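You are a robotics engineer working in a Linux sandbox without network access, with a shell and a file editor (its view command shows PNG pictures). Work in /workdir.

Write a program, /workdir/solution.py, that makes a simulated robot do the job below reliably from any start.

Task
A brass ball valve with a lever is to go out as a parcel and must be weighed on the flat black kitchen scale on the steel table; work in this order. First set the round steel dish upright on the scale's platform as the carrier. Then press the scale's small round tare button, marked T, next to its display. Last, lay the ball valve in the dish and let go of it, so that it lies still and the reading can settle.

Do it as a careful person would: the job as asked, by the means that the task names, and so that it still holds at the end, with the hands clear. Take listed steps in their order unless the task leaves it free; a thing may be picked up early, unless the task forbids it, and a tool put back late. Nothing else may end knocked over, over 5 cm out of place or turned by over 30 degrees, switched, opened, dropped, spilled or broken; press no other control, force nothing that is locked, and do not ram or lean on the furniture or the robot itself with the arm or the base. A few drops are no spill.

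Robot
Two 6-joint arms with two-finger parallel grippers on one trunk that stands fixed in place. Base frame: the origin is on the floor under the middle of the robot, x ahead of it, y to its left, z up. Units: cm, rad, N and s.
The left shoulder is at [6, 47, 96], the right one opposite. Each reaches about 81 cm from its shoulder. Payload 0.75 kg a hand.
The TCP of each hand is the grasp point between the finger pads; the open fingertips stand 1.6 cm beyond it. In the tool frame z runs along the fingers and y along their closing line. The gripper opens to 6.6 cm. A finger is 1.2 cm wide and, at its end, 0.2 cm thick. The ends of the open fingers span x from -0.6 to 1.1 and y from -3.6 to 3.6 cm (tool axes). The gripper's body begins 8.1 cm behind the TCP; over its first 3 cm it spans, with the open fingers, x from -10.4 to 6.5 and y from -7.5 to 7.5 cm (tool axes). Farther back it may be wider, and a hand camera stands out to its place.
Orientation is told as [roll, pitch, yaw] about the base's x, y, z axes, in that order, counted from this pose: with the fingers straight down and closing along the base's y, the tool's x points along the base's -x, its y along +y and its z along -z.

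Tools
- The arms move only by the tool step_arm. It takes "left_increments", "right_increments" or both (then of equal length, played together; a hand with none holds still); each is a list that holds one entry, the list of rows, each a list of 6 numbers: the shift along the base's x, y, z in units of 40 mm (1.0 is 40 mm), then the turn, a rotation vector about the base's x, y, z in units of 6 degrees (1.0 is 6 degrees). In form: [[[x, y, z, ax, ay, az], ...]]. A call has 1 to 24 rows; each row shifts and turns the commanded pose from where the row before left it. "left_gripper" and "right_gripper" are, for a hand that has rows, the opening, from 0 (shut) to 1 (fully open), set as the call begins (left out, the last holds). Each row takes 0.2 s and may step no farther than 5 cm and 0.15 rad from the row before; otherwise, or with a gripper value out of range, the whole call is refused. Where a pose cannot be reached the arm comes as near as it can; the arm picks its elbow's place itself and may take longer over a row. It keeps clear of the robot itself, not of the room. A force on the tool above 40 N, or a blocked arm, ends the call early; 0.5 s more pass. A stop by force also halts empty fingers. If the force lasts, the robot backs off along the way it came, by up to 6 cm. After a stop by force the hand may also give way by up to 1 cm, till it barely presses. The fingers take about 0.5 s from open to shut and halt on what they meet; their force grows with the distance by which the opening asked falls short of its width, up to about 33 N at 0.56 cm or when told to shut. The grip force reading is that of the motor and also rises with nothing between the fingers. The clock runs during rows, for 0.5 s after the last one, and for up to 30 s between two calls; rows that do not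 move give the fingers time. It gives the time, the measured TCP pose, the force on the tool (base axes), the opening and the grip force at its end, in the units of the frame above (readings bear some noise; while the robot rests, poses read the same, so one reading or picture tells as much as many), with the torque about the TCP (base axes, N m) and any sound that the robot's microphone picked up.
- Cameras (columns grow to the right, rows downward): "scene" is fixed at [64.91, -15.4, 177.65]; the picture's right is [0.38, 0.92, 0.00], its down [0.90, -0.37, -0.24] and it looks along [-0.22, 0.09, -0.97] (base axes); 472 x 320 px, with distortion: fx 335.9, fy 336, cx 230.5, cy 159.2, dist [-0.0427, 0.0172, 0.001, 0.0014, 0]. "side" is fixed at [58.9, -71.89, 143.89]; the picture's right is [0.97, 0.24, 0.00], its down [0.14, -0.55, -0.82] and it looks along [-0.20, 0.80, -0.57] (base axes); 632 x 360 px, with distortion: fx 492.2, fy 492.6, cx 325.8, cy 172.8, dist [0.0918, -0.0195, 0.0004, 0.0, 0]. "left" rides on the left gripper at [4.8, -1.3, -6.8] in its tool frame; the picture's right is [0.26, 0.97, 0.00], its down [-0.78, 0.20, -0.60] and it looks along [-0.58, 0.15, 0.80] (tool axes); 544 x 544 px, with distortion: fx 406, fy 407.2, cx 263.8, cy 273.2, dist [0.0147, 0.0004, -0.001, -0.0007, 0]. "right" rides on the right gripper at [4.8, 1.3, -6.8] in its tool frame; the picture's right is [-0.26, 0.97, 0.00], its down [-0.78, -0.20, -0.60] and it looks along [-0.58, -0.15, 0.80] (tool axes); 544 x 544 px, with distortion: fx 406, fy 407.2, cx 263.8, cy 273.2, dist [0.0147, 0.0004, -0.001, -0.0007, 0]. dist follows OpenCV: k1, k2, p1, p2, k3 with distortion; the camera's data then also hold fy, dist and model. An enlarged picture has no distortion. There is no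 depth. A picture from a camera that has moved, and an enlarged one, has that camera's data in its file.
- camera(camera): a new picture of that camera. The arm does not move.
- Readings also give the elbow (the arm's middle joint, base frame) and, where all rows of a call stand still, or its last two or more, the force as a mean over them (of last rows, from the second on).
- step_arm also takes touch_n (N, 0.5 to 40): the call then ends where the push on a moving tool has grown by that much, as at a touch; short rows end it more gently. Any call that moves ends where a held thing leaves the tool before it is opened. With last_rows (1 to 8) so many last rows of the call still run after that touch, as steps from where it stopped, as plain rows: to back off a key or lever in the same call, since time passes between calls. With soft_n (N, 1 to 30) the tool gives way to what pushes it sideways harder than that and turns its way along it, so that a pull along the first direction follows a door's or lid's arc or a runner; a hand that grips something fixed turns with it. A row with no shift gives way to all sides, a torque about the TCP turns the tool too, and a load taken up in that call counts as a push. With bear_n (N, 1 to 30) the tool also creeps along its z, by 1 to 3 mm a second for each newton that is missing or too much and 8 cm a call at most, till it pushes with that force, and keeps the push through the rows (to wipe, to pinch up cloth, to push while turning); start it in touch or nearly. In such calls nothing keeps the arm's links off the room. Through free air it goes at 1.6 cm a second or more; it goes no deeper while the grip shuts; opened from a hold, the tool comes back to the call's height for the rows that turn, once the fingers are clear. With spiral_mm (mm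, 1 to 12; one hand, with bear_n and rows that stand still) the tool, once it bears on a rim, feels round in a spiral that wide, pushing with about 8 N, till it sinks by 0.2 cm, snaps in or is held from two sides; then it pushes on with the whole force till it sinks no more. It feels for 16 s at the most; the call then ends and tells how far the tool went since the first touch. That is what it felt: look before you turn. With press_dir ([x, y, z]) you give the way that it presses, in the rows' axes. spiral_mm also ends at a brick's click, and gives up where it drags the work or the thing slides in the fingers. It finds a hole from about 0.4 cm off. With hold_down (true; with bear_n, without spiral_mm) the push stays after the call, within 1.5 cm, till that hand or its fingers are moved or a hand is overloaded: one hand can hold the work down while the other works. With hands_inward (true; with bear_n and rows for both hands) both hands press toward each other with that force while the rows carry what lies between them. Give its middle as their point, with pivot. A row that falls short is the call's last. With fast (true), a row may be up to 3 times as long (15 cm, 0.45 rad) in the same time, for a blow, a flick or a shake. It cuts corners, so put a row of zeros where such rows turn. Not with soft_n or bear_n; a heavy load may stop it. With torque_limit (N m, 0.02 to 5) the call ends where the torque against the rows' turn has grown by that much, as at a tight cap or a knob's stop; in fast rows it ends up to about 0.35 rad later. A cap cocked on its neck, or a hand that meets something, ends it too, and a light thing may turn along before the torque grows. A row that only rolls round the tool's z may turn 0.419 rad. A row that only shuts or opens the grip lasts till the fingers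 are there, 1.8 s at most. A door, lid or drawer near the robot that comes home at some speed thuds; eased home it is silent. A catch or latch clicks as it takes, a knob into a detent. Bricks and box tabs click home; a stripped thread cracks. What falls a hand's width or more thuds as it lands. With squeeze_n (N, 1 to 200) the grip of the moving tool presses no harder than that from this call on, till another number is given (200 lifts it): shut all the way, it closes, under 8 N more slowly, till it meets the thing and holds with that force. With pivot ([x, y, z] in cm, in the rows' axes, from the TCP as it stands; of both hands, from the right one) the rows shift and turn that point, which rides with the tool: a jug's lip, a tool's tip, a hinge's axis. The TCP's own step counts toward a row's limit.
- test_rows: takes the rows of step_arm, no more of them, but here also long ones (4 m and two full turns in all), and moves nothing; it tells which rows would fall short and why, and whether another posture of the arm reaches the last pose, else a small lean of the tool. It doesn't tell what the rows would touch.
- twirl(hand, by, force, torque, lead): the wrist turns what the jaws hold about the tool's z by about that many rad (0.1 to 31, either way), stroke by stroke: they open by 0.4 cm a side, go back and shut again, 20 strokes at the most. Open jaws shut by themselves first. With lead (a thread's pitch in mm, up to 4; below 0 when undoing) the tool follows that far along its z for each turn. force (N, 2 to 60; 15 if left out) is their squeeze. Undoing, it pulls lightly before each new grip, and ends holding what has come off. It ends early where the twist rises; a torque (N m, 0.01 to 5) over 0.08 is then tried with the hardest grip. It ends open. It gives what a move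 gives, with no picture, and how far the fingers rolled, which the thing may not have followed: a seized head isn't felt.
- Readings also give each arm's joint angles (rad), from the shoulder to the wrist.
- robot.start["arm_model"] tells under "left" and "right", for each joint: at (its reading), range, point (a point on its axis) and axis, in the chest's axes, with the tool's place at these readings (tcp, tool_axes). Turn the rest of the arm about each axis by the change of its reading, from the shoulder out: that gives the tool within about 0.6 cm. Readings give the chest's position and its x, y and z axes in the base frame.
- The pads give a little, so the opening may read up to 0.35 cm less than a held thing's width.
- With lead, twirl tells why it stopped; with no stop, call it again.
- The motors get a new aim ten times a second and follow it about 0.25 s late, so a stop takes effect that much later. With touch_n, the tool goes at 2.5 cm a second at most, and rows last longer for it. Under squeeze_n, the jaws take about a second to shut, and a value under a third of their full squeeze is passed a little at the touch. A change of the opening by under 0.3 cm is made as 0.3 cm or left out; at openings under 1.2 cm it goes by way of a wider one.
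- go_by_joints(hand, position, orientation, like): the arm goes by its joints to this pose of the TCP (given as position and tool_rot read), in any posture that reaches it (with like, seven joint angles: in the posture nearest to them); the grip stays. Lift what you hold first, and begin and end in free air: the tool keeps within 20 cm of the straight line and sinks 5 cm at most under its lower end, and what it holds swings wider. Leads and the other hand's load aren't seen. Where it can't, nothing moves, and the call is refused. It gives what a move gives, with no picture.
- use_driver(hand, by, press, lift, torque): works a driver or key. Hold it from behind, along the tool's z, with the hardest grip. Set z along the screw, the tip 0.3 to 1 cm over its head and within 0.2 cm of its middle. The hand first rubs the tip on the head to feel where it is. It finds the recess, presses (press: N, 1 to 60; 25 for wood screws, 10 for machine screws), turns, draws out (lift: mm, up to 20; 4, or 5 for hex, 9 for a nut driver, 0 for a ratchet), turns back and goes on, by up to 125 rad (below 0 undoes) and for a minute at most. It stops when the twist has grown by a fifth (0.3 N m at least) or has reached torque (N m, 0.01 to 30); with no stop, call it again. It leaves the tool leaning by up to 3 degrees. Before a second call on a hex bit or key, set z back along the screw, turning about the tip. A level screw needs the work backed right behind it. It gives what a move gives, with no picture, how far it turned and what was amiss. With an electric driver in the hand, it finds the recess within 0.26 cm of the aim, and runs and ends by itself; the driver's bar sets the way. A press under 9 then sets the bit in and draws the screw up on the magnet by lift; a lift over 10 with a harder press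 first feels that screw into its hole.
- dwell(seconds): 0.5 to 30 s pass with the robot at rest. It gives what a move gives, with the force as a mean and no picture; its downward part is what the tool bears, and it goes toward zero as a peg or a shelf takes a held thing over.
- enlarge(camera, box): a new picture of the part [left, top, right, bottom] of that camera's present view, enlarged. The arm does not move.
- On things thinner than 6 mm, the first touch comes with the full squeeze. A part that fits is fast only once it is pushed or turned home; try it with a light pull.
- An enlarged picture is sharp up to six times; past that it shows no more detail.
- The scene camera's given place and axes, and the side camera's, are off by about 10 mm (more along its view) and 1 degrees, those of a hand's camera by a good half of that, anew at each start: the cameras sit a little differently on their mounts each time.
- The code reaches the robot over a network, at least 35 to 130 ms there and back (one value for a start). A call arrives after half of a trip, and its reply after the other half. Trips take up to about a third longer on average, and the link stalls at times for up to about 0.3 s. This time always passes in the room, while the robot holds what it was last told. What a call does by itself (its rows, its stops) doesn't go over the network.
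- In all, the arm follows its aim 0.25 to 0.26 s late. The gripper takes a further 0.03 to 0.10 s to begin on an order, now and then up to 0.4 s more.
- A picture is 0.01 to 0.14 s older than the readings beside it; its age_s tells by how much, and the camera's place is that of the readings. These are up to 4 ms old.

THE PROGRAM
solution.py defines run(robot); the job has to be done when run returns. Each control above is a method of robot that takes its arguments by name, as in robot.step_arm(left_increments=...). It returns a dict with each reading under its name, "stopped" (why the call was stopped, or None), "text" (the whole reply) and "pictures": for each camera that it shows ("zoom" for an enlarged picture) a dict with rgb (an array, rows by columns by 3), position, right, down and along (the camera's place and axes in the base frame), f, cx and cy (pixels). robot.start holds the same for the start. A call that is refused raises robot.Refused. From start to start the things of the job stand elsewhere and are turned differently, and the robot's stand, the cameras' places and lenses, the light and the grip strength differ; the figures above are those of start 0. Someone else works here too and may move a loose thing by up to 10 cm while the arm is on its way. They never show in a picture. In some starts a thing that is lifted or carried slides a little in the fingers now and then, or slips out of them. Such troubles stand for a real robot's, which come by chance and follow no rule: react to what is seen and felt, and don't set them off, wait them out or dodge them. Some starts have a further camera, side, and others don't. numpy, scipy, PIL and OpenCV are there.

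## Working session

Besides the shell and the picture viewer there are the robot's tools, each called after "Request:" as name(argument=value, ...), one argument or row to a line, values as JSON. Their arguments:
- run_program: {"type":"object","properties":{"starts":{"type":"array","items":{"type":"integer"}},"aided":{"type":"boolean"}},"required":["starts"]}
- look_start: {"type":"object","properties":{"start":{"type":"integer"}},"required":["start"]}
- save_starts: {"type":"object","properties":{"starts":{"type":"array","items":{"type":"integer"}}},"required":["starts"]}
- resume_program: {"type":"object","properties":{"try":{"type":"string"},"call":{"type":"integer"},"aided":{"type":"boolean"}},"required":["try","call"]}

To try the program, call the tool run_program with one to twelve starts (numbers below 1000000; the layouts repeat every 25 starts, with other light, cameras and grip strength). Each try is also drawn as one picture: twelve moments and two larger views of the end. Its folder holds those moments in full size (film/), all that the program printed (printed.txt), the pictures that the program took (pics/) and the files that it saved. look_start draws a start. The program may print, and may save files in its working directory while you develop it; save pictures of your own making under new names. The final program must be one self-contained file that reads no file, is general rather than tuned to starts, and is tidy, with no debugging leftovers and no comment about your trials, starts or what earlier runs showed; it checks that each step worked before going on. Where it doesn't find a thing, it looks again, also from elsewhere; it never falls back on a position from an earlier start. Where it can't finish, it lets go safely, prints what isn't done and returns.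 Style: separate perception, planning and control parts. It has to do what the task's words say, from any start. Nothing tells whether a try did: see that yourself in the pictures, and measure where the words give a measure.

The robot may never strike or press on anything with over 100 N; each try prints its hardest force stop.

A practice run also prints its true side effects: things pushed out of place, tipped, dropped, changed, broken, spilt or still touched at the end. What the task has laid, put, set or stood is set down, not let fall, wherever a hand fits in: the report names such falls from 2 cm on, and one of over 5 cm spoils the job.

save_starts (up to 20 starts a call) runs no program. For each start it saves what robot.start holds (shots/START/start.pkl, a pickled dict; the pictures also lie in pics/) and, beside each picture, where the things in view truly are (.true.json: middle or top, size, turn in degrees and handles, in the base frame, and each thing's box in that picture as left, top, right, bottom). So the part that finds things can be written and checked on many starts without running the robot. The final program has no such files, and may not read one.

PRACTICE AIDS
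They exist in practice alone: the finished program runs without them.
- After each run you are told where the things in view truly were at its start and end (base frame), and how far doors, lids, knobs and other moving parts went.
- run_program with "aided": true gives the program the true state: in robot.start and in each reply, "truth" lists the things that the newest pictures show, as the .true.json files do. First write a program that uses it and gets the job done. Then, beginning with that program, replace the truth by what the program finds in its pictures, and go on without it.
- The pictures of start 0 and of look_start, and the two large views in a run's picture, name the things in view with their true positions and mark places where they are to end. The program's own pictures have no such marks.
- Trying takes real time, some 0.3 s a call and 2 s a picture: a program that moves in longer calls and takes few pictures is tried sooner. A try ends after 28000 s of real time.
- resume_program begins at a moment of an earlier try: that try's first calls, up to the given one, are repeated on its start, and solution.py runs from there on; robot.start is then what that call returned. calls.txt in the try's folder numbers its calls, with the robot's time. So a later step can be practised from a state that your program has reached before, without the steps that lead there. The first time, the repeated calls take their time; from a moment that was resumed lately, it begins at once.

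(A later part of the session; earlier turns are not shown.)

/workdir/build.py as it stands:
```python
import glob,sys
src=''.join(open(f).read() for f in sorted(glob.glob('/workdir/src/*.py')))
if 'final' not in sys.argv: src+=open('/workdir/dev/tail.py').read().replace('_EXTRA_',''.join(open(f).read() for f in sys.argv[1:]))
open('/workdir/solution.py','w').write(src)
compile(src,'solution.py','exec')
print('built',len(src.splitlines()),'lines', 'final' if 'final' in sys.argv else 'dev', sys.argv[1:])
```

Request:
run_program(
  starts=[400,401,402,403,404,405,406,407,408,409,410,411],
)

```text
start 400: the program ran to its end; ended at 251 s after 149 calls; force stops 0; side effects: none; picture: runs/028_start400/film.png
truly, at the start (base frame, cm): steel parts dish middle [39.5, -23.2, 87.1], turned -26.0 degrees; kitchen scale pan top [53.8, 11.2, 86.8], turned -90.0 degrees; kitchen scale tare button middle [43.4, 5.7, 86.9], slid to -0.0 (shut 0.0, open 0.2); ball valve middle [70.8, -18.0, 87.2], turned -175.0 degrees; kitchen scale middle [52.0, 11.2, 85.9], turned -90.0 degrees; stirring rod middle [50.0, -36.5, 85.3], turned 4.0 degrees; safety goggles middle [44.0, -48.0, 88.7], turned -70.0 degrees
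truly, at the end (base frame, cm): steel parts dish middle [54.2, 11.4, 88.9], turned 16.0 degrees; kitchen scale pan top [53.8, 11.2, 86.8], turned -90.0 degrees; kitchen scale tare button middle [43.4, 5.7, 86.9], slid to -0.0 (shut 0.0, open 0.2); ball valve middle [55.1, 10.8, 90.4], turned -39.0 degrees; safety goggles middle [44.0, -48.0, 88.7], turned -70.0 degrees; stirring rod middle [50.0, -36.5, 85.3], turned 4.0 degrees; ball valve lever middle [56.3, 9.8, 93.0], turned to 0.0 degrees (shut 90.0, open 0.0); kitchen scale middle [52.0, 11.2, 85.9], turned -90.0 degrees; lab beaker middle [59.8, -50.0, 89.7], turned 0.0 degrees
truly, parts that move: kitchen scale tare button slides from 0 (shut) to 2 (open) mm: -0 at the start, -0 to 2 on the way, -0 at the end; ball valve lever turns from 90 (shut) to 0 (open) degrees: 0 at the start, 0 to 0 on the way, 0 at the end
Done: the valve lies in the dish on the tared scale.

start 401: the program ran to its end; ended at 243 s after 151 calls; force stops 0; side effects: none; picture: runs/028_start401/film.png
truly, at the start (base frame, cm): steel parts dish middle [40.8, -11.1, 87.1], turned 55.0 degrees; kitchen scale pan top [53.8, 13.4, 86.8], turned -90.0 degrees; kitchen scale tare button middle [43.4, 7.9, 86.9], slid to -0.0 (shut 0.0, open 0.2); ball valve middle [65.5, -14.4, 87.2], turned 15.0 degrees; kitchen scale middle [52.0, 13.4, 85.9], turned -90.0 degrees; stirring rod middle [50.0, -46.5, 85.3], turned 4.0 degrees; ball valve lever middle [66.9, -14.0, 89.8], turned to 0.0 degrees (shut 90.0, open 0.0)
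truly, at the end (base frame, cm): steel parts dish middle [53.1, 13.1, 88.9], turned 66.0 degrees; kitchen scale pan top [53.8, 13.4, 86.8], turned -90.0 degrees; kitchen scale tare button middle [43.4, 7.9, 86.9], slid to -0.0 (shut 0.0, open 0.2); ball valve middle [54.2, 13.0, 90.4], turned 1.0 degrees; stirring rod middle [50.0, -46.5, 85.3], turned 4.0 degrees; safety goggles middle [44.0, -58.0, 88.7], turned -70.0 degrees; ball valve lever middle [55.7, 13.0, 93.0], turned to 0.0 degrees (shut 90.0, open 0.0); kitchen scale middle [52.0, 13.4, 85.9], turned -90.0 degrees
truly, parts that move: kitchen scale tare button slides from 0 (shut) to 2 (open) mm: -0 at the start, -0 to 2 on the way, -0 at the end; ball valve lever turns from 90 (shut) to 0 (open) degrees: 0 at the start, 0 to 0 on the way, 0 at the end
Done: the valve lies in the dish on the tared scale.

start 402: the program ran to its end; ended at 154 s after 96 calls; force stops 0; side effects: none; picture: runs/028_start402/film.png
truly, at the start (base frame, cm): steel parts dish middle [38.7, -8.0, 87.1], turned -115.0 degrees; kitchen scale pan top [53.8, 23.4, 86.8], turned -90.0 degrees; kitchen scale tare button middle [43.4, 17.9, 86.9], slid to -0.0 (shut 0.0, open 0.2); ball valve middle [61.6, 7.3, 87.2], turned -44.0 degrees; kitchen scale middle [52.0, 23.4, 85.9], turned -90.0 degrees; ball valve lever middle [62.7, 6.3, 89.8], turned to 0.0 degrees (shut 90.0, open 0.0); stirring rod middle [50.0, -41.5, 85.3], turned 4.0 degrees; washing-up liquid middle [72.0, -20.6, 96.2], turned -90.0 degrees
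truly, at the end (base frame, cm): steel parts dish middle [53.8, 23.7, 88.9], turned -80.0 degrees; kitchen scale pan top [53.8, 23.4, 86.8], turned -90.0 degrees; kitchen scale tare button middle [43.4, 17.9, 86.9], slid to -0.0 (shut 0.0, open 0.2); ball valve middle [54.0, 23.7, 90.4], turned -1.0 degrees; safety goggles middle [44.0, -53.0, 88.7], turned -70.0 degrees; ball valve lever middle [55.5, 23.7, 93.0], turned to 0.0 degrees (shut 90.0, open 0.0); stirring rod middle [50.0, -41.5, 85.3], turned 4.0 degrees; kitchen scale middle [52.0, 23.4, 85.9], turned -90.0 degrees; lab beaker middle [59.8, -55.0, 89.7], turned 0.0 degrees
truly, parts that move: kitchen scale tare button slides from 0 (shut) to 2 (open) mm: -0 at the start, -0 to 2 on the way, -0 at the end; ball valve lever turns from 90 (shut) to 0 (open) degrees: 0 at the start, 0 to 0 on the way, 0 at the end
Done: the valve lies in the dish on the tared scale.

start 403: the program ran to its end; ended at 288 s after 180 calls; force stops 0; side effects: none; picture: runs/028_start403/film.png
truly, at the start (base frame, cm): steel parts dish middle [41.3, -21.8, 87.1], turned -22.0 degrees; kitchen scale pan top [58.8, 8.0, 86.8], turned -90.0 degrees; kitchen scale tare button middle [48.4, 2.5, 86.9], slid to -0.0 (shut 0.0, open 0.2); ball valve middle [75.0, -17.4, 87.2], turned 46.0 degrees; kitchen scale middle [57.0, 8.0, 85.9], turned -90.0 degrees; stirring rod middle [50.0, -46.5, 85.3], turned 4.0 degrees
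truly, at the end (base frame, cm): steel parts dish middle [59.1, 7.9, 88.9], turned 25.0 degrees; kitchen scale pan top [58.8, 8.0, 86.8], turned -90.0 degrees; kitchen scale tare button middle [48.4, 2.5, 86.9], slid to -0.0 (shut 0.0, open 0.2); ball valve middle [60.1, 7.3, 89.8], turned -29.0 degrees; stirring rod middle [50.0, -46.5, 85.3], turned 4.0 degrees; safety goggles middle [44.0, -58.0, 88.7], turned -70.0 degrees; kitchen scale middle [57.0, 8.0, 85.9], turned -90.0 degrees
truly, parts that move: kitchen scale tare button slides from 0 (shut) to 2 (open) mm: -0 at the start, -0 to 2 on the way, -0 at the end; ball valve lever turns from 90 (shut) to 0 (open) degrees: 0 at the start, 0 to 0.2 on the way, 0.2 at the end
Setback: the right arm was held up: stopped in row 12 (right hand): the held thing left the tool; the commanded pose is now the measured one
Done: the valve lies in the dish on the tared scale.

start 404: the program ran to its end; ended at 237 s after 144 calls; force stops 0; side effects: none; picture: runs/028_start404/film.png
truly, at the start (base frame, cm): steel parts dish middle [41.6, -22.7, 87.1], turned -38.0 degrees; kitchen scale pan top [53.8, 11.2, 86.8], turned -90.0 degrees; kitchen scale tare button middle [43.4, 5.7, 86.9], slid to -0.0 (shut 0.0, open 0.2); ball valve middle [58.4, -30.0, 87.2], turned -1.0 degrees; safety goggles middle [44.0, -48.0, 88.7], turned -70.0 degrees; kitchen scale middle [52.0, 11.2, 85.9], turned -90.0 degrees; stirring rod middle [50.0, -36.5, 85.3], turned 4.0 degrees; ball valve lever middle [59.9, -30.0, 89.8], turned to 0.0 degrees (shut 90.0, open 0.0); lab beaker middle [59.8, -50.0, 89.7], turned 0.0 degrees; washing-up liquid middle [72.0, -32.8, 96.2], turned -90.0 degrees
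truly, at the end (base frame, cm): steel parts dish middle [54.1, 11.2, 88.9], turned 17.0 degrees; kitchen scale pan top [53.8, 11.2, 86.8], turned -90.0 degrees; kitchen scale tare button middle [43.4, 5.7, 86.9], slid to -0.0 (shut 0.0, open 0.2); ball valve middle [55.2, 10.8, 90.4], turned -28.0 degrees; safety goggles middle [44.0, -48.0, 88.7], turned -70.0 degrees; stirring rod middle [50.0, -36.5, 85.3], turned 4.0 degrees; ball valve lever middle [56.5, 10.1, 93.0], turned to 0.0 degrees (shut 90.0, open 0.0); kitchen scale middle [52.0, 11.2, 85.9], turned -90.0 degrees; lab beaker middle [59.8, -50.0, 89.7], turned 0.0 degrees
truly, parts that move: kitchen scale tare button slides from 0 (shut) to 2 (open) mm: -0 at the start, -0 to 2 on the way, -0 at the end; ball valve lever turns from 90 (shut) to 0 (open) degrees: 0 at the start, 0 to 0 on the way, 0 at the end
Done: the valve lies in the dish on the tared scale.

start 405: the program ran to its end; ended at 286 s after 172 calls; force stops 0; side effects: none; picture: runs/028_start405/film.png
truly, at the start (base frame, cm): steel parts dish middle [38.1, -20.4, 87.1], turned 18.0 degrees; kitchen scale pan top [49.8, 13.0, 86.8], turned -90.0 degrees; kitchen scale tare button middle [39.4, 7.5, 86.9], slid to -0.0 (shut 0.0, open 0.2); ball valve middle [61.4, -9.7, 87.2], turned -156.0 degrees; kitchen scale middle [48.0, 13.0, 85.9], turned -90.0 degrees; stirring rod middle [50.0, -41.5, 85.3], turned 4.0 degrees; ball valve lever middle [60.0, -10.3, 89.8], turned to 0.0 degrees (shut 90.0, open 0.0); safety goggles middle [44.0, -53.0, 88.7], turned -70.0 degrees; washing-up liquid middle [68.0, -31.0, 96.2], turned -90.0 degrees; lab beaker middle [59.8, -55.0, 89.7], turned 0.0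 degrees
truly, at the end (base frame, cm): steel parts dish middle [49.5, 12.4, 88.9], turned 50.0 degrees; kitchen scale pan top [49.8, 13.0, 86.8], turned -90.0 degrees; kitchen scale tare button middle [39.4, 7.5, 86.9], slid to -0.0 (shut 0.0, open 0.2); ball valve middle [49.6, 12.2, 90.4], turned -40.0 degrees; safety goggles middle [44.0, -53.0, 88.7], turned -70.0 degrees; stirring rod middle [50.0, -41.5, 85.3], turned 4.0 degrees; ball valve lever middle [50.7, 11.2, 93.0], turned to 0.0 degrees (shut 90.0, open 0.0); kitchen scale middle [48.0, 13.0, 85.9], turned -90.0 degrees; washing-up liquid middle [68.0, -31.0, 96.2], turned -90.0 degrees; lab beaker middle [59.8, -55.0, 89.7], turned 0.0 degrees
truly, parts that move: kitchen scale tare button slides from 0 (shut) to 2 (open) mm: -0 at the start, -0 to 2 on the way, -0 at the end; ball valve lever turns from 90 (shut) to 0 (open) degrees: 0 at the start, 0 to 0 on the way, 0 at the end
Setback: the valve is not where it was seen
Setback: the valve slipped as it was lifted
Done: the valve lies in the dish on the tared scale.

start 406: the program ran to its end; ended at 220 s after 135 calls; force stops 0; side effects: none; picture: runs/028_start406/film.png
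truly, at the start (base frame, cm): steel parts dish middle [48.3, -4.9, 87.1], turned 131.0 degrees; kitchen scale pan top [53.8, 15.6, 86.8], turned -90.0 degrees; kitchen scale tare button middle [43.4, 10.1, 86.9], slid to -0.0 (shut 0.0, open 0.2); ball valve middle [66.3, -13.3, 87.2], turned -120.0 degrees; kitchen scale middle [52.0, 15.6, 85.9], turned -90.0 degrees; ball valve lever middle [65.6, -14.6, 89.8], turned to 0.0 degrees (shut 90.0, open 0.0); stirring rod middle [50.0, -46.5, 85.3], turned 4.0 degrees; washing-up liquid middle [72.0, -28.4, 96.2], turned -90.0 degrees
truly, at the end (base frame, cm): steel parts dish middle [52.8, 14.5, 88.9], turned 130.0 degrees; kitchen scale pan top [53.8, 15.6, 86.8], turned -90.0 degrees; kitchen scale tare button middle [43.4, 10.1, 86.9], slid to -0.0 (shut 0.0, open 0.2); ball valve middle [52.4, 13.5, 90.4], turned -52.0 degrees; stirring rod middle [50.0, -46.5, 85.3], turned 4.0 degrees; safety goggles middle [44.0, -58.0, 88.7], turned -70.0 degrees; ball valve lever middle [53.3, 12.3, 93.0], turned to 0.0 degrees (shut 90.0, open 0.0); kitchen scale middle [52.0, 15.6, 85.9], turned -90.0 degrees
truly, parts that move: kitchen scale tare button slides from 0 (shut) to 2 (open) mm: -0 at the start, -0 to 2 on the way, -0 at the end; ball valve lever turns from 90 (shut) to 0 (open) degrees: 0 at the start, 0 to 0 on the way, 0 at the end
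Setback: the dish is not where it was seen
Done: the valve lies in the dish on the tared scale.

start 407: the program ran to its end; ended at 263 s after 153 calls; force stops 0; side effects: none; picture: runs/028_start407/film.png
truly, at the start (base frame, cm): steel parts dish middle [43.7, -15.1, 87.1], turned -55.0 degrees; kitchen scale pan top [53.8, 8.9, 86.8], turned -90.0 degrees; kitchen scale tare button middle [43.4, 3.4, 86.9], slid to -0.0 (shut 0.0, open 0.2); ball valve middle [67.8, -7.7, 87.2], turned 125.0 degrees; kitchen scale middle [52.0, 8.9, 85.9], turned -90.0 degrees; ball valve lever middle [66.9, -6.5, 89.8], turned to 0.0 degrees (shut 90.0, open 0.0)
truly, at the end (base frame, cm): steel parts dish middle [52.5, 7.9, 88.9], turned -19.0 degrees; kitchen scale pan top [53.8, 8.9, 86.8], turned -90.0 degrees; kitchen scale tare button middle [43.4, 3.4, 86.9], slid to -0.0 (shut 0.0, open 0.2); ball valve middle [52.7, 7.4, 90.4], turned 66.0 degrees; ball valve lever middle [53.3, 8.8, 93.0], turned to 0.0 degrees (shut 90.0, open 0.0); stirring rod middle [50.0, -56.5, 85.3], turned 4.0 degrees; kitchen scale middle [52.0, 8.9, 85.9], turned -90.0 degrees; safety goggles middle [44.0, -68.0, 88.7], turned -70.0 degrees
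truly, parts that move: kitchen scale tare button slides from 0 (shut) to 2 (open) mm: -0 at the start, -0 to 2 on the way, -0 at the end; ball valve lever turns from 90 (shut) to 0 (open) degrees: 0 at the start, 0 to 0 on the way, 0 at the end
Done: the valve lies in the dish on the tared scale.

start 408: the program ran to its end; ended at 156 s after 99 calls; force stops 0; side effects: none; picture: runs/028_start408/film.png
truly, at the start (base frame, cm): steel parts dish middle [37.5, -25.8, 87.1], turned 98.0 degrees; kitchen scale pan top [50.1, 8.0, 86.8], turned -90.0 degrees; kitchen scale tare button middle [39.7, 2.5, 86.9], slid to -0.0 (shut 0.0, open 0.2); ball valve middle [65.7, -12.1, 87.2], turned 27.0 degrees; kitchen scale middle [48.3, 8.0, 85.9], turned -90.0 degrees; ball valve lever middle [67.0, -11.4, 89.8], turned to 0.0 degrees (shut 90.0, open 0.0); stirring rod middle [50.0, -46.5, 85.3], turned 4.0 degrees
truly, at the end (base frame, cm): steel parts dish middle [49.5, 8.1, 88.9], turned -163.0 degrees; kitchen scale pan top [50.1, 8.0, 86.8], turned -90.0 degrees; kitchen scale tare button middle [39.7, 2.5, 86.9], slid to -0.0 (shut 0.0, open 0.2); ball valve middle [50.2, 8.9, 90.4], turned 51.0 degrees; stirring rod middle [50.0, -46.5, 85.3], turned 4.0 degrees; safety goggles middle [44.0, -58.0, 88.7], turned -70.0 degrees; ball valve lever middle [51.2, 10.0, 93.0], turned to 0.0 degrees (shut 90.0, open 0.0); kitchen scale middle [48.3, 8.0, 85.9], turned -90.0 degrees; washing-up liquid middle [68.3, -36.0, 96.2], turned -90.0 degrees
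truly, parts that move: kitchen scale tare button slides from 0 (shut) to 2 (open) mm: -0 at the start, -0 to 2 on the way, -0 at the end; ball valve lever turns from 90 (shut) to 0 (open) degrees: 0 at the start, 0 to 0 on the way, 0 at the end
Done: the valve lies in the dish on the tared scale.

start 409: the program ran to its end; ended at 294 s after 175 calls; force stops 0; side effects: none; picture: runs/028_start409/film.png
truly, at the start (base frame, cm): steel parts dish middle [49.0, -17.3, 87.1], turned -138.0 degrees; kitchen scale pan top [53.8, 8.0, 86.8], turned -90.0 degrees; kitchen scale tare button middle [43.4, 2.5, 86.9], slid to -0.0 (shut 0.0, open 0.2); ball valve middle [71.2, -18.6, 87.2], turned -136.0 degrees; kitchen scale middle [52.0, 8.0, 85.9], turned -90.0 degrees; ball valve lever middle [70.1, -19.6, 89.8], turned to 0.0 degrees (shut 90.0, open 0.0); washing-up liquid middle [72.0, -36.0, 96.2], turned -90.0 degrees; stirring rod middle [50.0, -56.5, 85.3], turned 4.0 degrees
truly, at the end (base frame, cm): steel parts dish middle [53.8, 7.7, 88.9], turned -111.0 degrees; kitchen scale pan top [53.8, 8.0, 86.8], turned -90.0 degrees; kitchen scale tare button middle [43.4, 2.5, 86.9], slid to -0.0 (shut 0.0, open 0.2); ball valve middle [53.7, 7.8, 90.4], turned -41.0 degrees; ball valve lever middle [54.9, 6.8, 93.0], turned to 0.0 degrees (shut 90.0, open 0.0); stirring rod middle [50.0, -56.5, 85.3], turned 4.0 degrees; kitchen scale middle [52.0, 8.0, 85.9], turned -90.0 degrees; safety goggles middle [44.0, -68.0, 88.7], turned -70.0 degrees
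truly, parts that move: kitchen scale tare button slides from 0 (shut) to 2 (open) mm: -0 at the start, -0 to 2 on the way, -0 at the end; ball valve lever turns from 90 (shut) to 0 (open) degrees: 0 at the start, 0 to 0 on the way, 0 at the end
Setback: the dish is not where it was seen
Done: the valve lies in the dish on the tared scale.

start 410: the program ran to its end; ended at 193 s after 120 calls; force stops 0; side effects: none; picture: runs/028_start410/film.png
truly, at the start (base frame, cm): steel parts dish middle [44.1, 0.9, 87.1], turned -97.0 degrees; kitchen scale pan top [58.8, 21.7, 86.8], turned -90.0 degrees; kitchen scale tare button middle [48.4, 16.2, 86.9], slid to -0.0 (shut 0.0, open 0.2); ball valve middle [53.2, -12.4, 87.2], turned 29.0 degrees; ball valve lever middle [54.5, -11.7, 89.8], turned to 0.0 degrees (shut 90.0, open 0.0); kitchen scale middle [57.0, 21.7, 85.9], turned -90.0 degrees
truly, at the end (base frame, cm): steel parts dish middle [58.7, 21.8, 88.9], turned -76.0 degrees; kitchen scale pan top [58.8, 21.7, 86.8], turned -90.0 degrees; kitchen scale tare button middle [48.4, 16.2, 86.9], slid to -0.0 (shut 0.0, open 0.2); ball valve middle [58.9, 21.3, 90.4], turned 17.0 degrees; safety goggles middle [49.0, -53.0, 88.7], turned -70.0 degrees; ball valve lever middle [60.3, 21.8, 93.0], turned to 0.0 degrees (shut 90.0, open 0.0); stirring rod middle [55.0, -41.5, 85.3], turned 4.0 degrees; kitchen scale middle [57.0, 21.7, 85.9], turned -90.0 degrees
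truly, parts that move: kitchen scale tare button slides from 0 (shut) to 2 (open) mm: -0 at the start, -0 to 2 on the way, -0 at the end; ball valve lever turns from 90 (shut) to 0 (open) degrees: 0 at the start, 0 to 0 on the way, 0 at the end
Done: the valve lies in the dish on the tared scale.

start 411: the program ran to its end; ended at 305 s after 176 calls; force stops 0; side effects: none; picture: runs/028_start411/film.png
truly, at the start (base frame, cm): steel parts dish middle [42.5, -14.9, 87.1], turned -161.0 degrees; kitchen scale pan top [64.8, 8.0, 86.8], turned -90.0 degrees; kitchen scale tare button middle [54.4, 2.5, 86.9], slid to -0.0 (shut 0.0, open 0.2); ball valve middle [60.3, -15.5, 87.2], turned 102.0 degrees; ball valve lever middle [60.0, -14.0, 89.8], turned to 0.0 degrees (shut 90.0, open 0.0); kitchen scale middle [63.0, 8.0, 85.9], turned -90.0 degrees; stirring rod middle [50.0, -46.5, 85.3], turned 4.0 degrees
truly, at the end (base frame, cm): steel parts dish middle [65.5, 7.6, 88.9], turned -139.0 degrees; kitchen scale pan top [64.8, 8.0, 86.8], turned -90.0 degrees; kitchen scale tare button middle [54.4, 2.5, 86.9], slid to -0.0 (shut 0.0, open 0.2); ball valve middle [66.6, 7.1, 90.4], turned -29.0 degrees; stirring rod middle [50.0, -46.5, 85.3], turned 4.0 degrees; safety goggles middle [44.0, -58.0, 88.7], turned -70.0 degrees
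truly, parts that move: kitchen scale tare button slides from 0 (shut) to 2 (open) mm: -0 at the start, -0 to 2 on the way, -0 at the end; ball valve lever turns from 90 (shut) to 0 (open) degrees: 0 at the start, 0 to 0 on the way, 0 at the end
Done: the valve lies in the dish on the tared scale.
```

```bash
cd /workdir; cat dev/displays.py; python dev/displays.py $(cd runs; ls -d 028_*); ls runs/028_start406 runs/028_start406/film
```

```text
import sys,glob,os,cv2,numpy as np
rows=[]
for r in sys.argv[1:]:
    z=sorted(glob.glob(f'/workdir/runs/{r}/pics/*zoom*.png'))
    ims=[]
    for p in ([z[0],z[-1]] if z else []):
        im=cv2.imread(p); h,w=im.shape[:2]
        im=cv2.resize(im,(213,144),interpolation=cv2.INTER_AREA)
        cv2.putText(im,r[9:]+' #'+os.path.basename(p)[:3],(2,12),0,.42,(0,255,255),1); ims.append(im)
    rows.append(np.hstack(ims) if ims else np.zeros((144,426,3),np.uint8))
while len(rows)%3: rows.append(0*rows[0])
cv2.imwrite('/workdir/v/p.png',np.vstack([np.hstack(rows[i:i+3]) for i in range(0,len(rows),3)]))
runs/028_start406:
calls.txt
film
film.png
pics
printed.txt
solution.py

runs/028_start406/film:
00_0s.png
01_10s.png
02_26s.png
03_49s.png
04_72s.png
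05_84s.png
06_102s.png
07_120s.png
08_149s.png
09_169s.png
10_201s.png
11_220s.png
```

View /workdir/v/p.png

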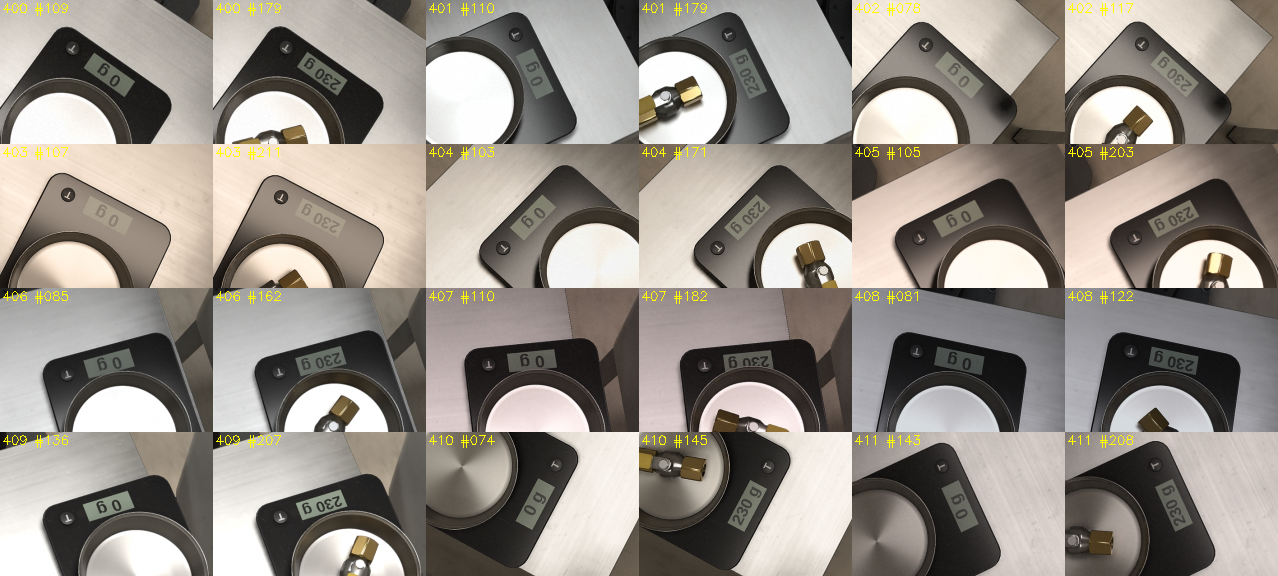

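View /workdir/runs/028_start407/film.png

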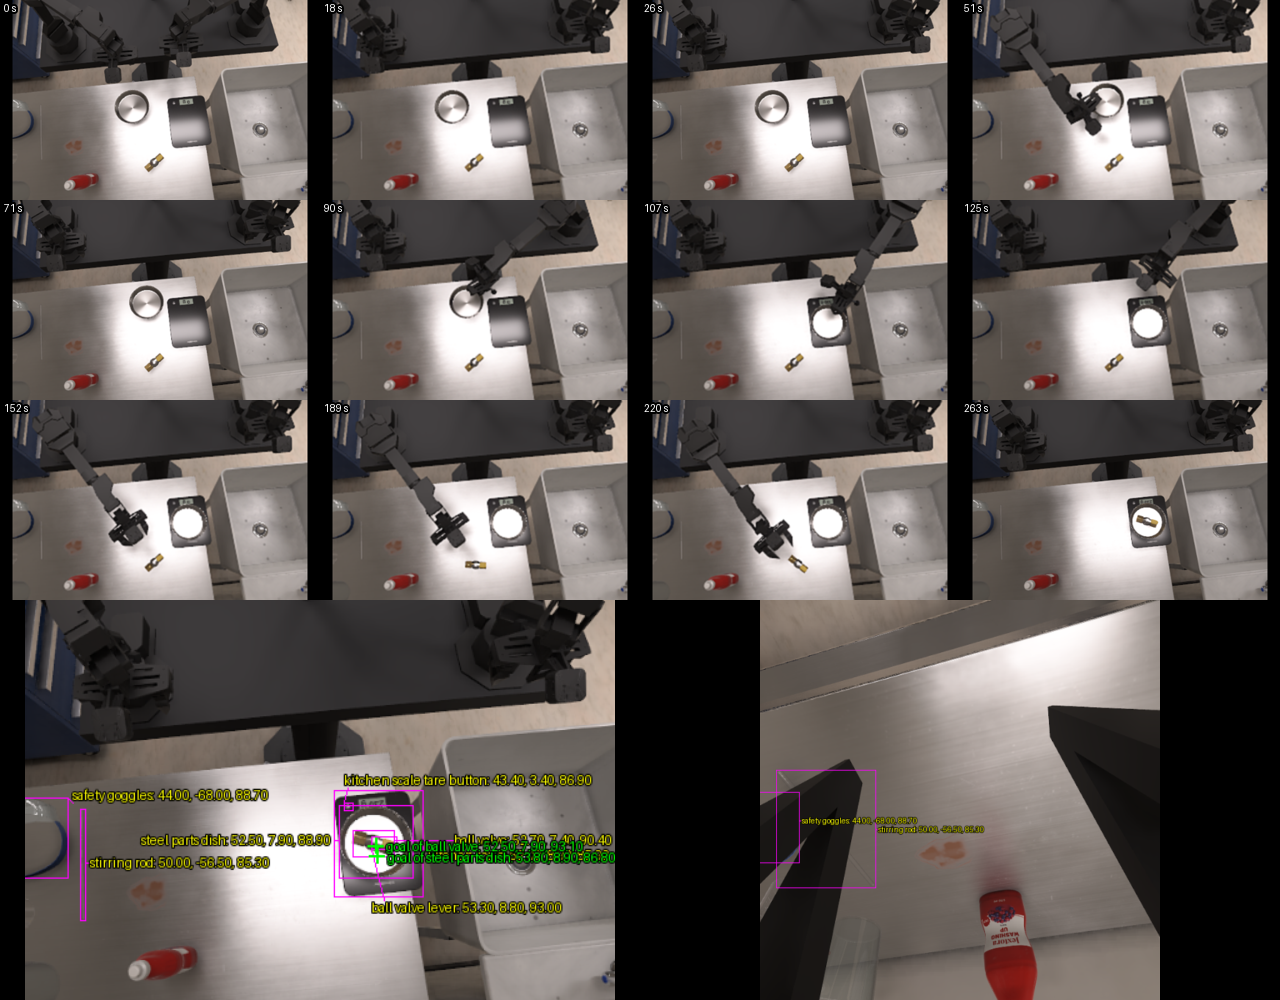

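View /workdir/runs/028_start403/film.png

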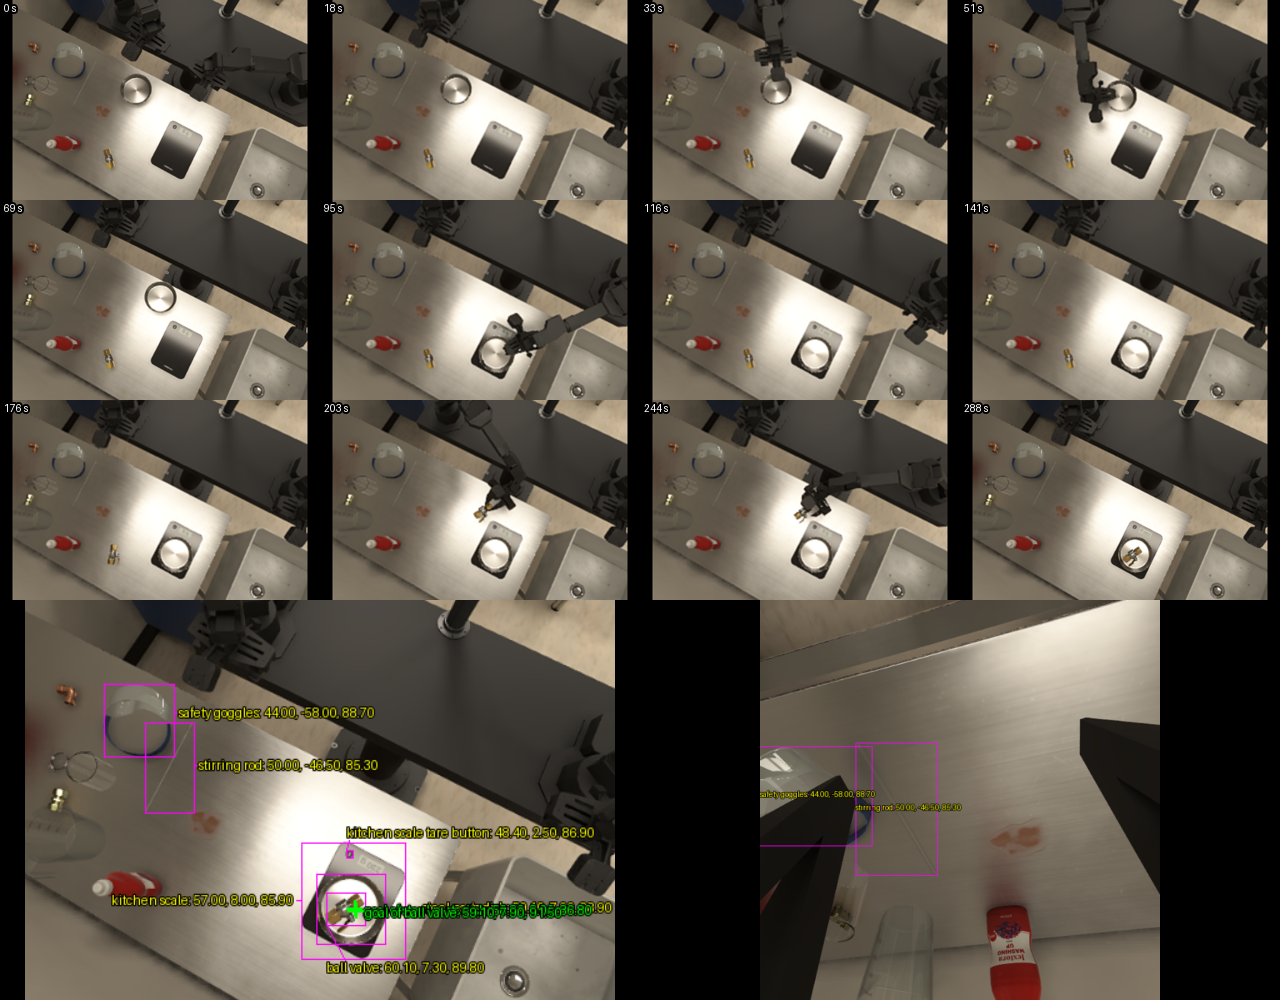

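```bash
cd /workdir; sed -n 50,100p runs/028_start407/calls.txt | cut -c1-170; ls runs/028_start407/pics | grep png | sed -n 1,200p | tr '\n' ' '
```

```text
50 85.9 s step_arm
51 86.0 s camera
52 88.0 s step_arm
53 89.5 s step_arm
54 91.5 s step_arm
55 95.9 s step_arm
56 96.0 s camera
57 96.1 s camera
58 97.2 s step_arm
59 98.2 s step_arm
60 99.2 s step_arm
61 100.2 s step_arm
62 101.2 s step_arm
63 102.2 s step_arm
64 103.1 s step_arm
65 104.1 s step_arm
66 105.1 s step_arm
67 105.9 s step_arm
68 107.5 s step_arm
69 110.1 s step_arm
70 115.6 s step_arm
71 117.4 s step_arm
72 119.0 s step_arm
73 119.0 s camera
74 123.0 s step_arm
75 123.1 s camera
76 125.4 s step_arm
77 127.3 s step_arm
78 127.4 s camera
79 129.6 s step_arm
80 130.6 s step_arm
81 131.6 s step_arm
82 132.6 s step_arm
83 133.6 s step_arm
84 134.5 s step_arm
85 135.5 s step_arm
86 137.7 s step_arm
87 141.8 s step_arm
88 143.6 s step_arm
89 143.7 s enlarge
90 144.1 s camera
91 146.4 s camera
92 152.4 s step_arm
93 152.5 s camera
94 156.2 s step_arm
95 158.6 s step_arm
96 158.6 s camera
97 160.6 s step_arm
98 160.7 s camera
99 162.7 s step_arm
100 166.5 s step_arm
000_left.png 000_right.png 000_scene.png 000_side.png 004_scene.png 005_left.png 006_right.png 009_left.png 013_right.png 016_scene.png 017_side.png 018_scene.png 019_left.png 020_right.png 023_right.png 027_right.png 029_right.png 055_scene.png 057_left.png 062_left.png 064_left.png 071_left.png 072_scene.png 091_scene.png 093_left.png 097_left.png 110_zoom.png 111_scene.png 112_side.png 115_right.png 118_right.png 121_right.png 128_scene.png 129_side.png 131_right.png 135_right.png 137_right.png 144_scene.png 145_side.png 147_right.png 150_right.png 152_right.png 158_right.png 179_scene.png 180_side.png 182_zoom.png 
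```

```bash
cd /workdir; python - <<'E'
import cv2,numpy as np
r='runs/028_start407/pics/'
ims=[cv2.resize(cv2.imread(r+n+'.png'),(420,420)) for n in ('057_left','062_left','064_left','071_left','093_left','097_left')]
cv2.imwrite('v/p.png',np.vstack([np.hstack(ims[:3]),np.hstack(ims[3:])]))
E
```

```text
(no output)
```

View /workdir/v/p.png

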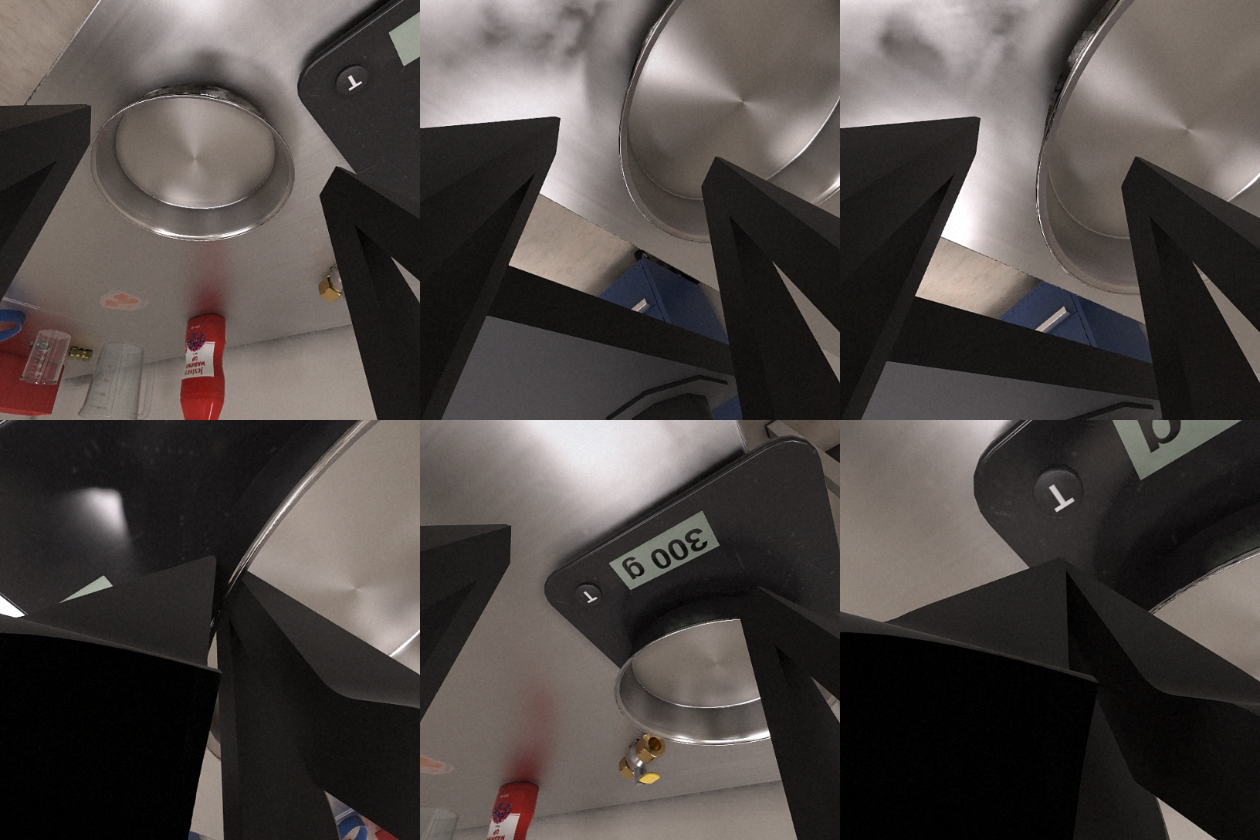

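```bash
cd /workdir; cat dev/tail.py; cat dev/tr.sh; python build.py
```

```text
# ---- development tail
import pickle, time, traceback, functools
np.set_printoptions(precision=2, suppress=True, linewidth=200)
_LOG = []
_OUT = open('trace.txt', 'w')
import builtins
def print(*a, **k):
    builtins.print(*a, file=_OUT, flush=True)
    if not str(a[0]).startswith('['): builtins.print(*a)
_TRUTH = {}
class _Spy:
    def __init__(s, robot):
        s.r = robot; s.start = robot.start; s.Refused = robot.Refused; s.state = robot.start; s.n = 0
        for t in robot.start.get('truth', []): _TRUTH[t['name']] = t
    def __getattr__(s, name):
        f = getattr(s.r, name)
        def call(**k):
            r = f(**k); s.n += 1
            if 'left_position' in r: s.state = r
            for t in r.get('truth', []): _TRUTH[t['name']] = t
            job = _JOB[0] if _JOB else None
            _LOG.append((name, dict(r, args=k, n=s.n, state={a: b for a, b in s.state.items() if a not in ('pictures', 'truth')},
                skew=job and {h: a.skew.copy() for h, a in job.arms.items()}, mounts=job and dict(job.scout.eyes.mounts), fixed=job and dict(job.scout.eyes.fixed), load=job and job.load and vars(job.load[1]), world=job and dict(vars(job.world)), aim=job and {h: a.aim.copy() for h, a in job.arms.items()})))
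            if 'out of reach' in r.get('text', ''): print('   !! out of reach at call', s.n)
            if r.get('stopped'): print('[ !! stopped at call', s.n, r['stopped'][:90], 'stretch', ['%.1f' % a.stretch(a.measured()) for a in job.arms.values()])
            if r.get('heard'): print('   !! heard', s.n, r['heard'])
            return r
        return call
_JOB = []
def _ps(T):
    return 'None' if T is None else '%s yaw %.0f tilt %.0f' % (origin(T), heading(T) / DEG, np.arccos(np.clip(abs(T[2, 2]), 0, 1)) / DEG)
_NAMES = {'valve': 'ball valve', 'dish': 'steel parts dish', 'scale': 'kitchen scale', 'bottle': 'washing-up liquid'}
def _ts(name):
    t = _TRUTH.get(_NAMES.get(name))
    return '' if not t else '| true %s yaw %s tilt %s' % (t.get('centre'), t.get('yaw'), t.get('tilt'))
def _fmt(a):
    if isinstance(a, Arm): return a.hand
    if isinstance(a, Grip): return 'Grip(%s at %s lean %.0f askew %.0f open %.1f)' % (a.name, origin(a.take), np.arccos(-a.take[2, 2]) / DEG, rotation_between(a.hold, a.take)[2] / DEG, a.opening)
    if isinstance(a, Transfer): return 'Transfer(%s %s to %s final %s cost %.1f)' % (a.hand, _fmt(a.grip), _ps(a.place), a.final, a.cost)
    if isinstance(a, Spin): return 'Spin(%s %s -> %s lean %.0f cost %.1f)' % (a.hand, origin(a.path[1] @ inverse(FINGERTIP)), origin(a.path[-1] @ inverse(FINGERTIP)), np.arccos(-a.path[0][2, 2]) / DEG, a.cost)
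    if isinstance(a, Sighting): return 'Sighting(%s cam %s score %.2f)' % (_ps(a.pose), a.camera_turn / DEG, a.score)
    if isinstance(a, np.ndarray) and a.shape == (4, 4): return _ps(a)
    if isinstance(a, (list, tuple)) or isinstance(a, np.ndarray) and a.ndim == 3: return '%d..' % len(a) + _fmt(a[-1])
    if isinstance(a, View): return 'view'
    if isinstance(a, float): return '%.2f' % a
    return str(a)[:90]
def _trace(cls, name, before=False, extra=None):
    f = getattr(cls, name, None)
    if f is None: return
    @functools.wraps(f)
    def g(self, *a, **k):
        spy = _JOB[0].robot
        if before: print('[%d %.0fs] > %s(%s)' % (spy.n, spy.state['clock'], name, ', '.join(map(_fmt, a))))
        t = time.process_time()
        try: r = f(self, *a, **k)
        except Setback:
            if not before: print('[%d %.0fs]   %s(%s) RAISED %s' % (spy.n, spy.state['clock'], name, ', '.join(map(_fmt, a)), _ts(a[0]) if a and isinstance(a[0], str) else ''))
            raise
        if not before: print('[%d %.0fs]   %s(%s) -> %s (%.1fs) %s' % (spy.n, spy.state['clock'], name, ', '.join(map(_fmt, a)), _fmt(r), time.process_time() - t, extra(self, a, r) if extra else ''))
        return r
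    setattr(cls, name, g)
for _n in ('survey', 'calibrate', 'search', 'inspect'): _trace(Scout, _n, True)
for _n in ('take', 'put', 'tare', 'spin', 'set_down'): _trace(Job, _n, True)
_trace(Scout, 'sight', extra=lambda s, a, r: _ts(a[0]))
_trace(Scout, 'note_bottle', extra=lambda s, a, r: _ps(s.world.bottle) + _ts('bottle') + ' skew ' + str({h: x.skew / DEG for h, x in s.arms.items()}))
_ph = plan_handling
def plan_handling(arms, world, name, *a):
    t = time.process_time(); spy = _JOB[0].robot
    try: r = _ph(arms, world, name, *a)
    except Setback:
        print('[%d %.0fs]   plan_handling(%s) RAISED' % (spy.n, spy.state['clock'], name)); raise
    print('[%d %.0fs]   plan_handling(%s %s) -> %s (%.1fs)' % (spy.n, spy.state['clock'], name, a, _fmt(r), time.process_time() - t))
    return r
_trace(Scout, 'display_is_zero')
_trace(Scout, 'follow', extra=lambda s, a, r: _ps(getattr(s.world, a[0])) + _ts(a[0]))
_trace(Arm, 'move', extra=lambda s, a, r: '%s err %s F %s w %.2f' % (s.hand, origin(s.pose()) - origin(a[0][-1]), s.state[s.hand + '_contact_force'], s.width()) + (_ts(_JOB[0].load[1].name) if _JOB[0].load else ''))
_trace(Arm, 'feel_down', extra=lambda s, a, r: '%s F %s w %.2f' % (_ps(s.pose()), s.state[s.hand + '_contact_force'], s.width()))
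_so = Arm.set_opening
def _set_opening(s, o):
    n = s.robot.n; _so(s, o)
    if s.robot.n > n: print('[%d]   opening %s %.1f w %.2f %s' % (s.robot.n, s.hand, o, s.width(), _ts(_JOB[0].load[1].name) if _JOB[0].load else ''))
Arm.set_opening = _set_opening
_EXTRA_
def run(robot):
    spy = _Spy(robot)
    try:
        job = Job(spy); _JOB.append(job); job.run()
    except Exception:
        print(traceback.format_exc())
    finally:
        print('calls', spy.n, 'clock', spy.state['clock'], 'stops', sum(bool(x.get('stopped')) for _, x in _LOG))
        _OUT.close(); pickle.dump(_LOG, open('log.pkl', 'wb'))
#!/bin/bash
# tr.sh RUN FROM TO [grep -v pattern]
awk -v a=$2 -v b=$3 '{ if (match($0,/^\[[0-9]+ /) || match($0,/^\[[0-9]+\]/)) n=substr($0,2,RLENGTH-2)+0; if (n>=a && n<=b) print }' /workdir/runs/$1/trace.txt | grep -v "${4:-zzzz}" | sed 's/  */ /g; s/, view, /,/; s/Sighting//; s/cam \[0. 0. 0.\] //; s/ tilt 0//g; s/ [0-9]*s\]/]/; s/([0-9.]*s) //' | cut -c1-${W:-210}
built 1859 lines dev []
```

Request:
run_program(
  starts=[406,407],
  aided=true,
)

```text
start 406: the program ran to its end; ended at 198 s after 122 calls; force stops 0; side effects: none; picture: runs/029_start406/film.png
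truly, at the start (base frame, cm): steel parts dish middle [48.3, -4.9, 87.1], turned 131.0 degrees; kitchen scale pan top [53.8, 15.6, 86.8], turned -90.0 degrees; kitchen scale tare button middle [43.4, 10.1, 86.9], slid to -0.0 (shut 0.0, open 0.2); ball valve middle [66.3, -13.3, 87.2], turned -120.0 degrees; kitchen scale middle [52.0, 15.6, 85.9], turned -90.0 degrees; ball valve lever middle [65.6, -14.6, 89.8], turned to 0.0 degrees (shut 90.0, open 0.0); stirring rod middle [50.0, -46.5, 85.3], turned 4.0 degrees; washing-up liquid middle [72.0, -28.4, 96.2], turned -90.0 degrees
truly, at the end (base frame, cm): steel parts dish middle [53.3, 14.9, 88.9], turned 150.0 degrees; kitchen scale pan top [53.8, 15.6, 86.8], turned -90.0 degrees; kitchen scale tare button middle [43.4, 10.1, 86.9], slid to -0.0 (shut 0.0, open 0.2); ball valve middle [53.1, 14.5, 90.4], turned -52.0 degrees; stirring rod middle [50.0, -46.5, 85.3], turned 4.0 degrees; safety goggles middle [44.0, -58.0, 88.7], turned -70.0 degrees; ball valve lever middle [54.0, 13.3, 93.0], turned to 0.0 degrees (shut 90.0, open 0.0); kitchen scale middle [52.0, 15.6, 85.9], turned -90.0 degrees
truly, parts that move: kitchen scale tare button slides from 0 (shut) to 2 (open) mm: -0 at the start, -0 to 2 on the way, -0 at the end; ball valve lever turns from 90 (shut) to 0 (open) degrees: 0 at the start, 0 to 0 on the way, 0 at the end
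   !! heard 54 click
Done: the valve lies in the dish on the tared scale.
calls 122 clock 197.8 stops 0

start 407: the program ran to its end; ended at 341 s after 207 calls; force stops 0; side effects: none; picture: runs/029_start407/film.png
truly, at the start (base frame, cm): steel parts dish middle [43.7, -15.1, 87.1], turned -55.0 degrees; kitchen scale pan top [53.8, 8.9, 86.8], turned -90.0 degrees; kitchen scale tare button middle [43.4, 3.4, 86.9], slid to -0.0 (shut 0.0, open 0.2); ball valve middle [67.8, -7.7, 87.2], turned 125.0 degrees; kitchen scale middle [52.0, 8.9, 85.9], turned -90.0 degrees; ball valve lever middle [66.9, -6.5, 89.8], turned to 0.0 degrees (shut 90.0, open 0.0)
truly, at the end (base frame, cm): steel parts dish middle [52.8, 7.8, 88.9], turned -25.0 degrees; kitchen scale pan top [53.8, 8.9, 86.8], turned -90.0 degrees; kitchen scale tare button middle [43.4, 3.4, 86.9], slid to -0.0 (shut 0.0, open 0.2); ball valve middle [52.9, 7.8, 90.4], turned 62.0 degrees; ball valve lever middle [53.6, 9.1, 93.0], turned to 0.0 degrees (shut 90.0, open 0.0); stirring rod middle [50.0, -56.5, 85.3], turned 4.0 degrees; kitchen scale middle [52.0, 8.9, 85.9], turned -90.0 degrees; safety goggles middle [44.0, -68.0, 88.7], turned -70.0 degrees
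truly, parts that move: kitchen scale tare button slides from 0 (shut) to 2 (open) mm: -0 at the start, -0 to 2 on the way, -0 at the end; ball valve lever turns from 90 (shut) to 0 (open) degrees: 0 at the start, 0 to 0 on the way, 0 at the end
   !! heard 83 click
Setback: the scale did not take the tare
   !! heard 101 click
Setback: the scale did not take the tare
   !! heard 119 click
Setback: the scale did not take the tare
   !! heard 137 click
Done: the valve lies in the dish on the tared scale.
calls 207 clock 341.1 stops 0
```

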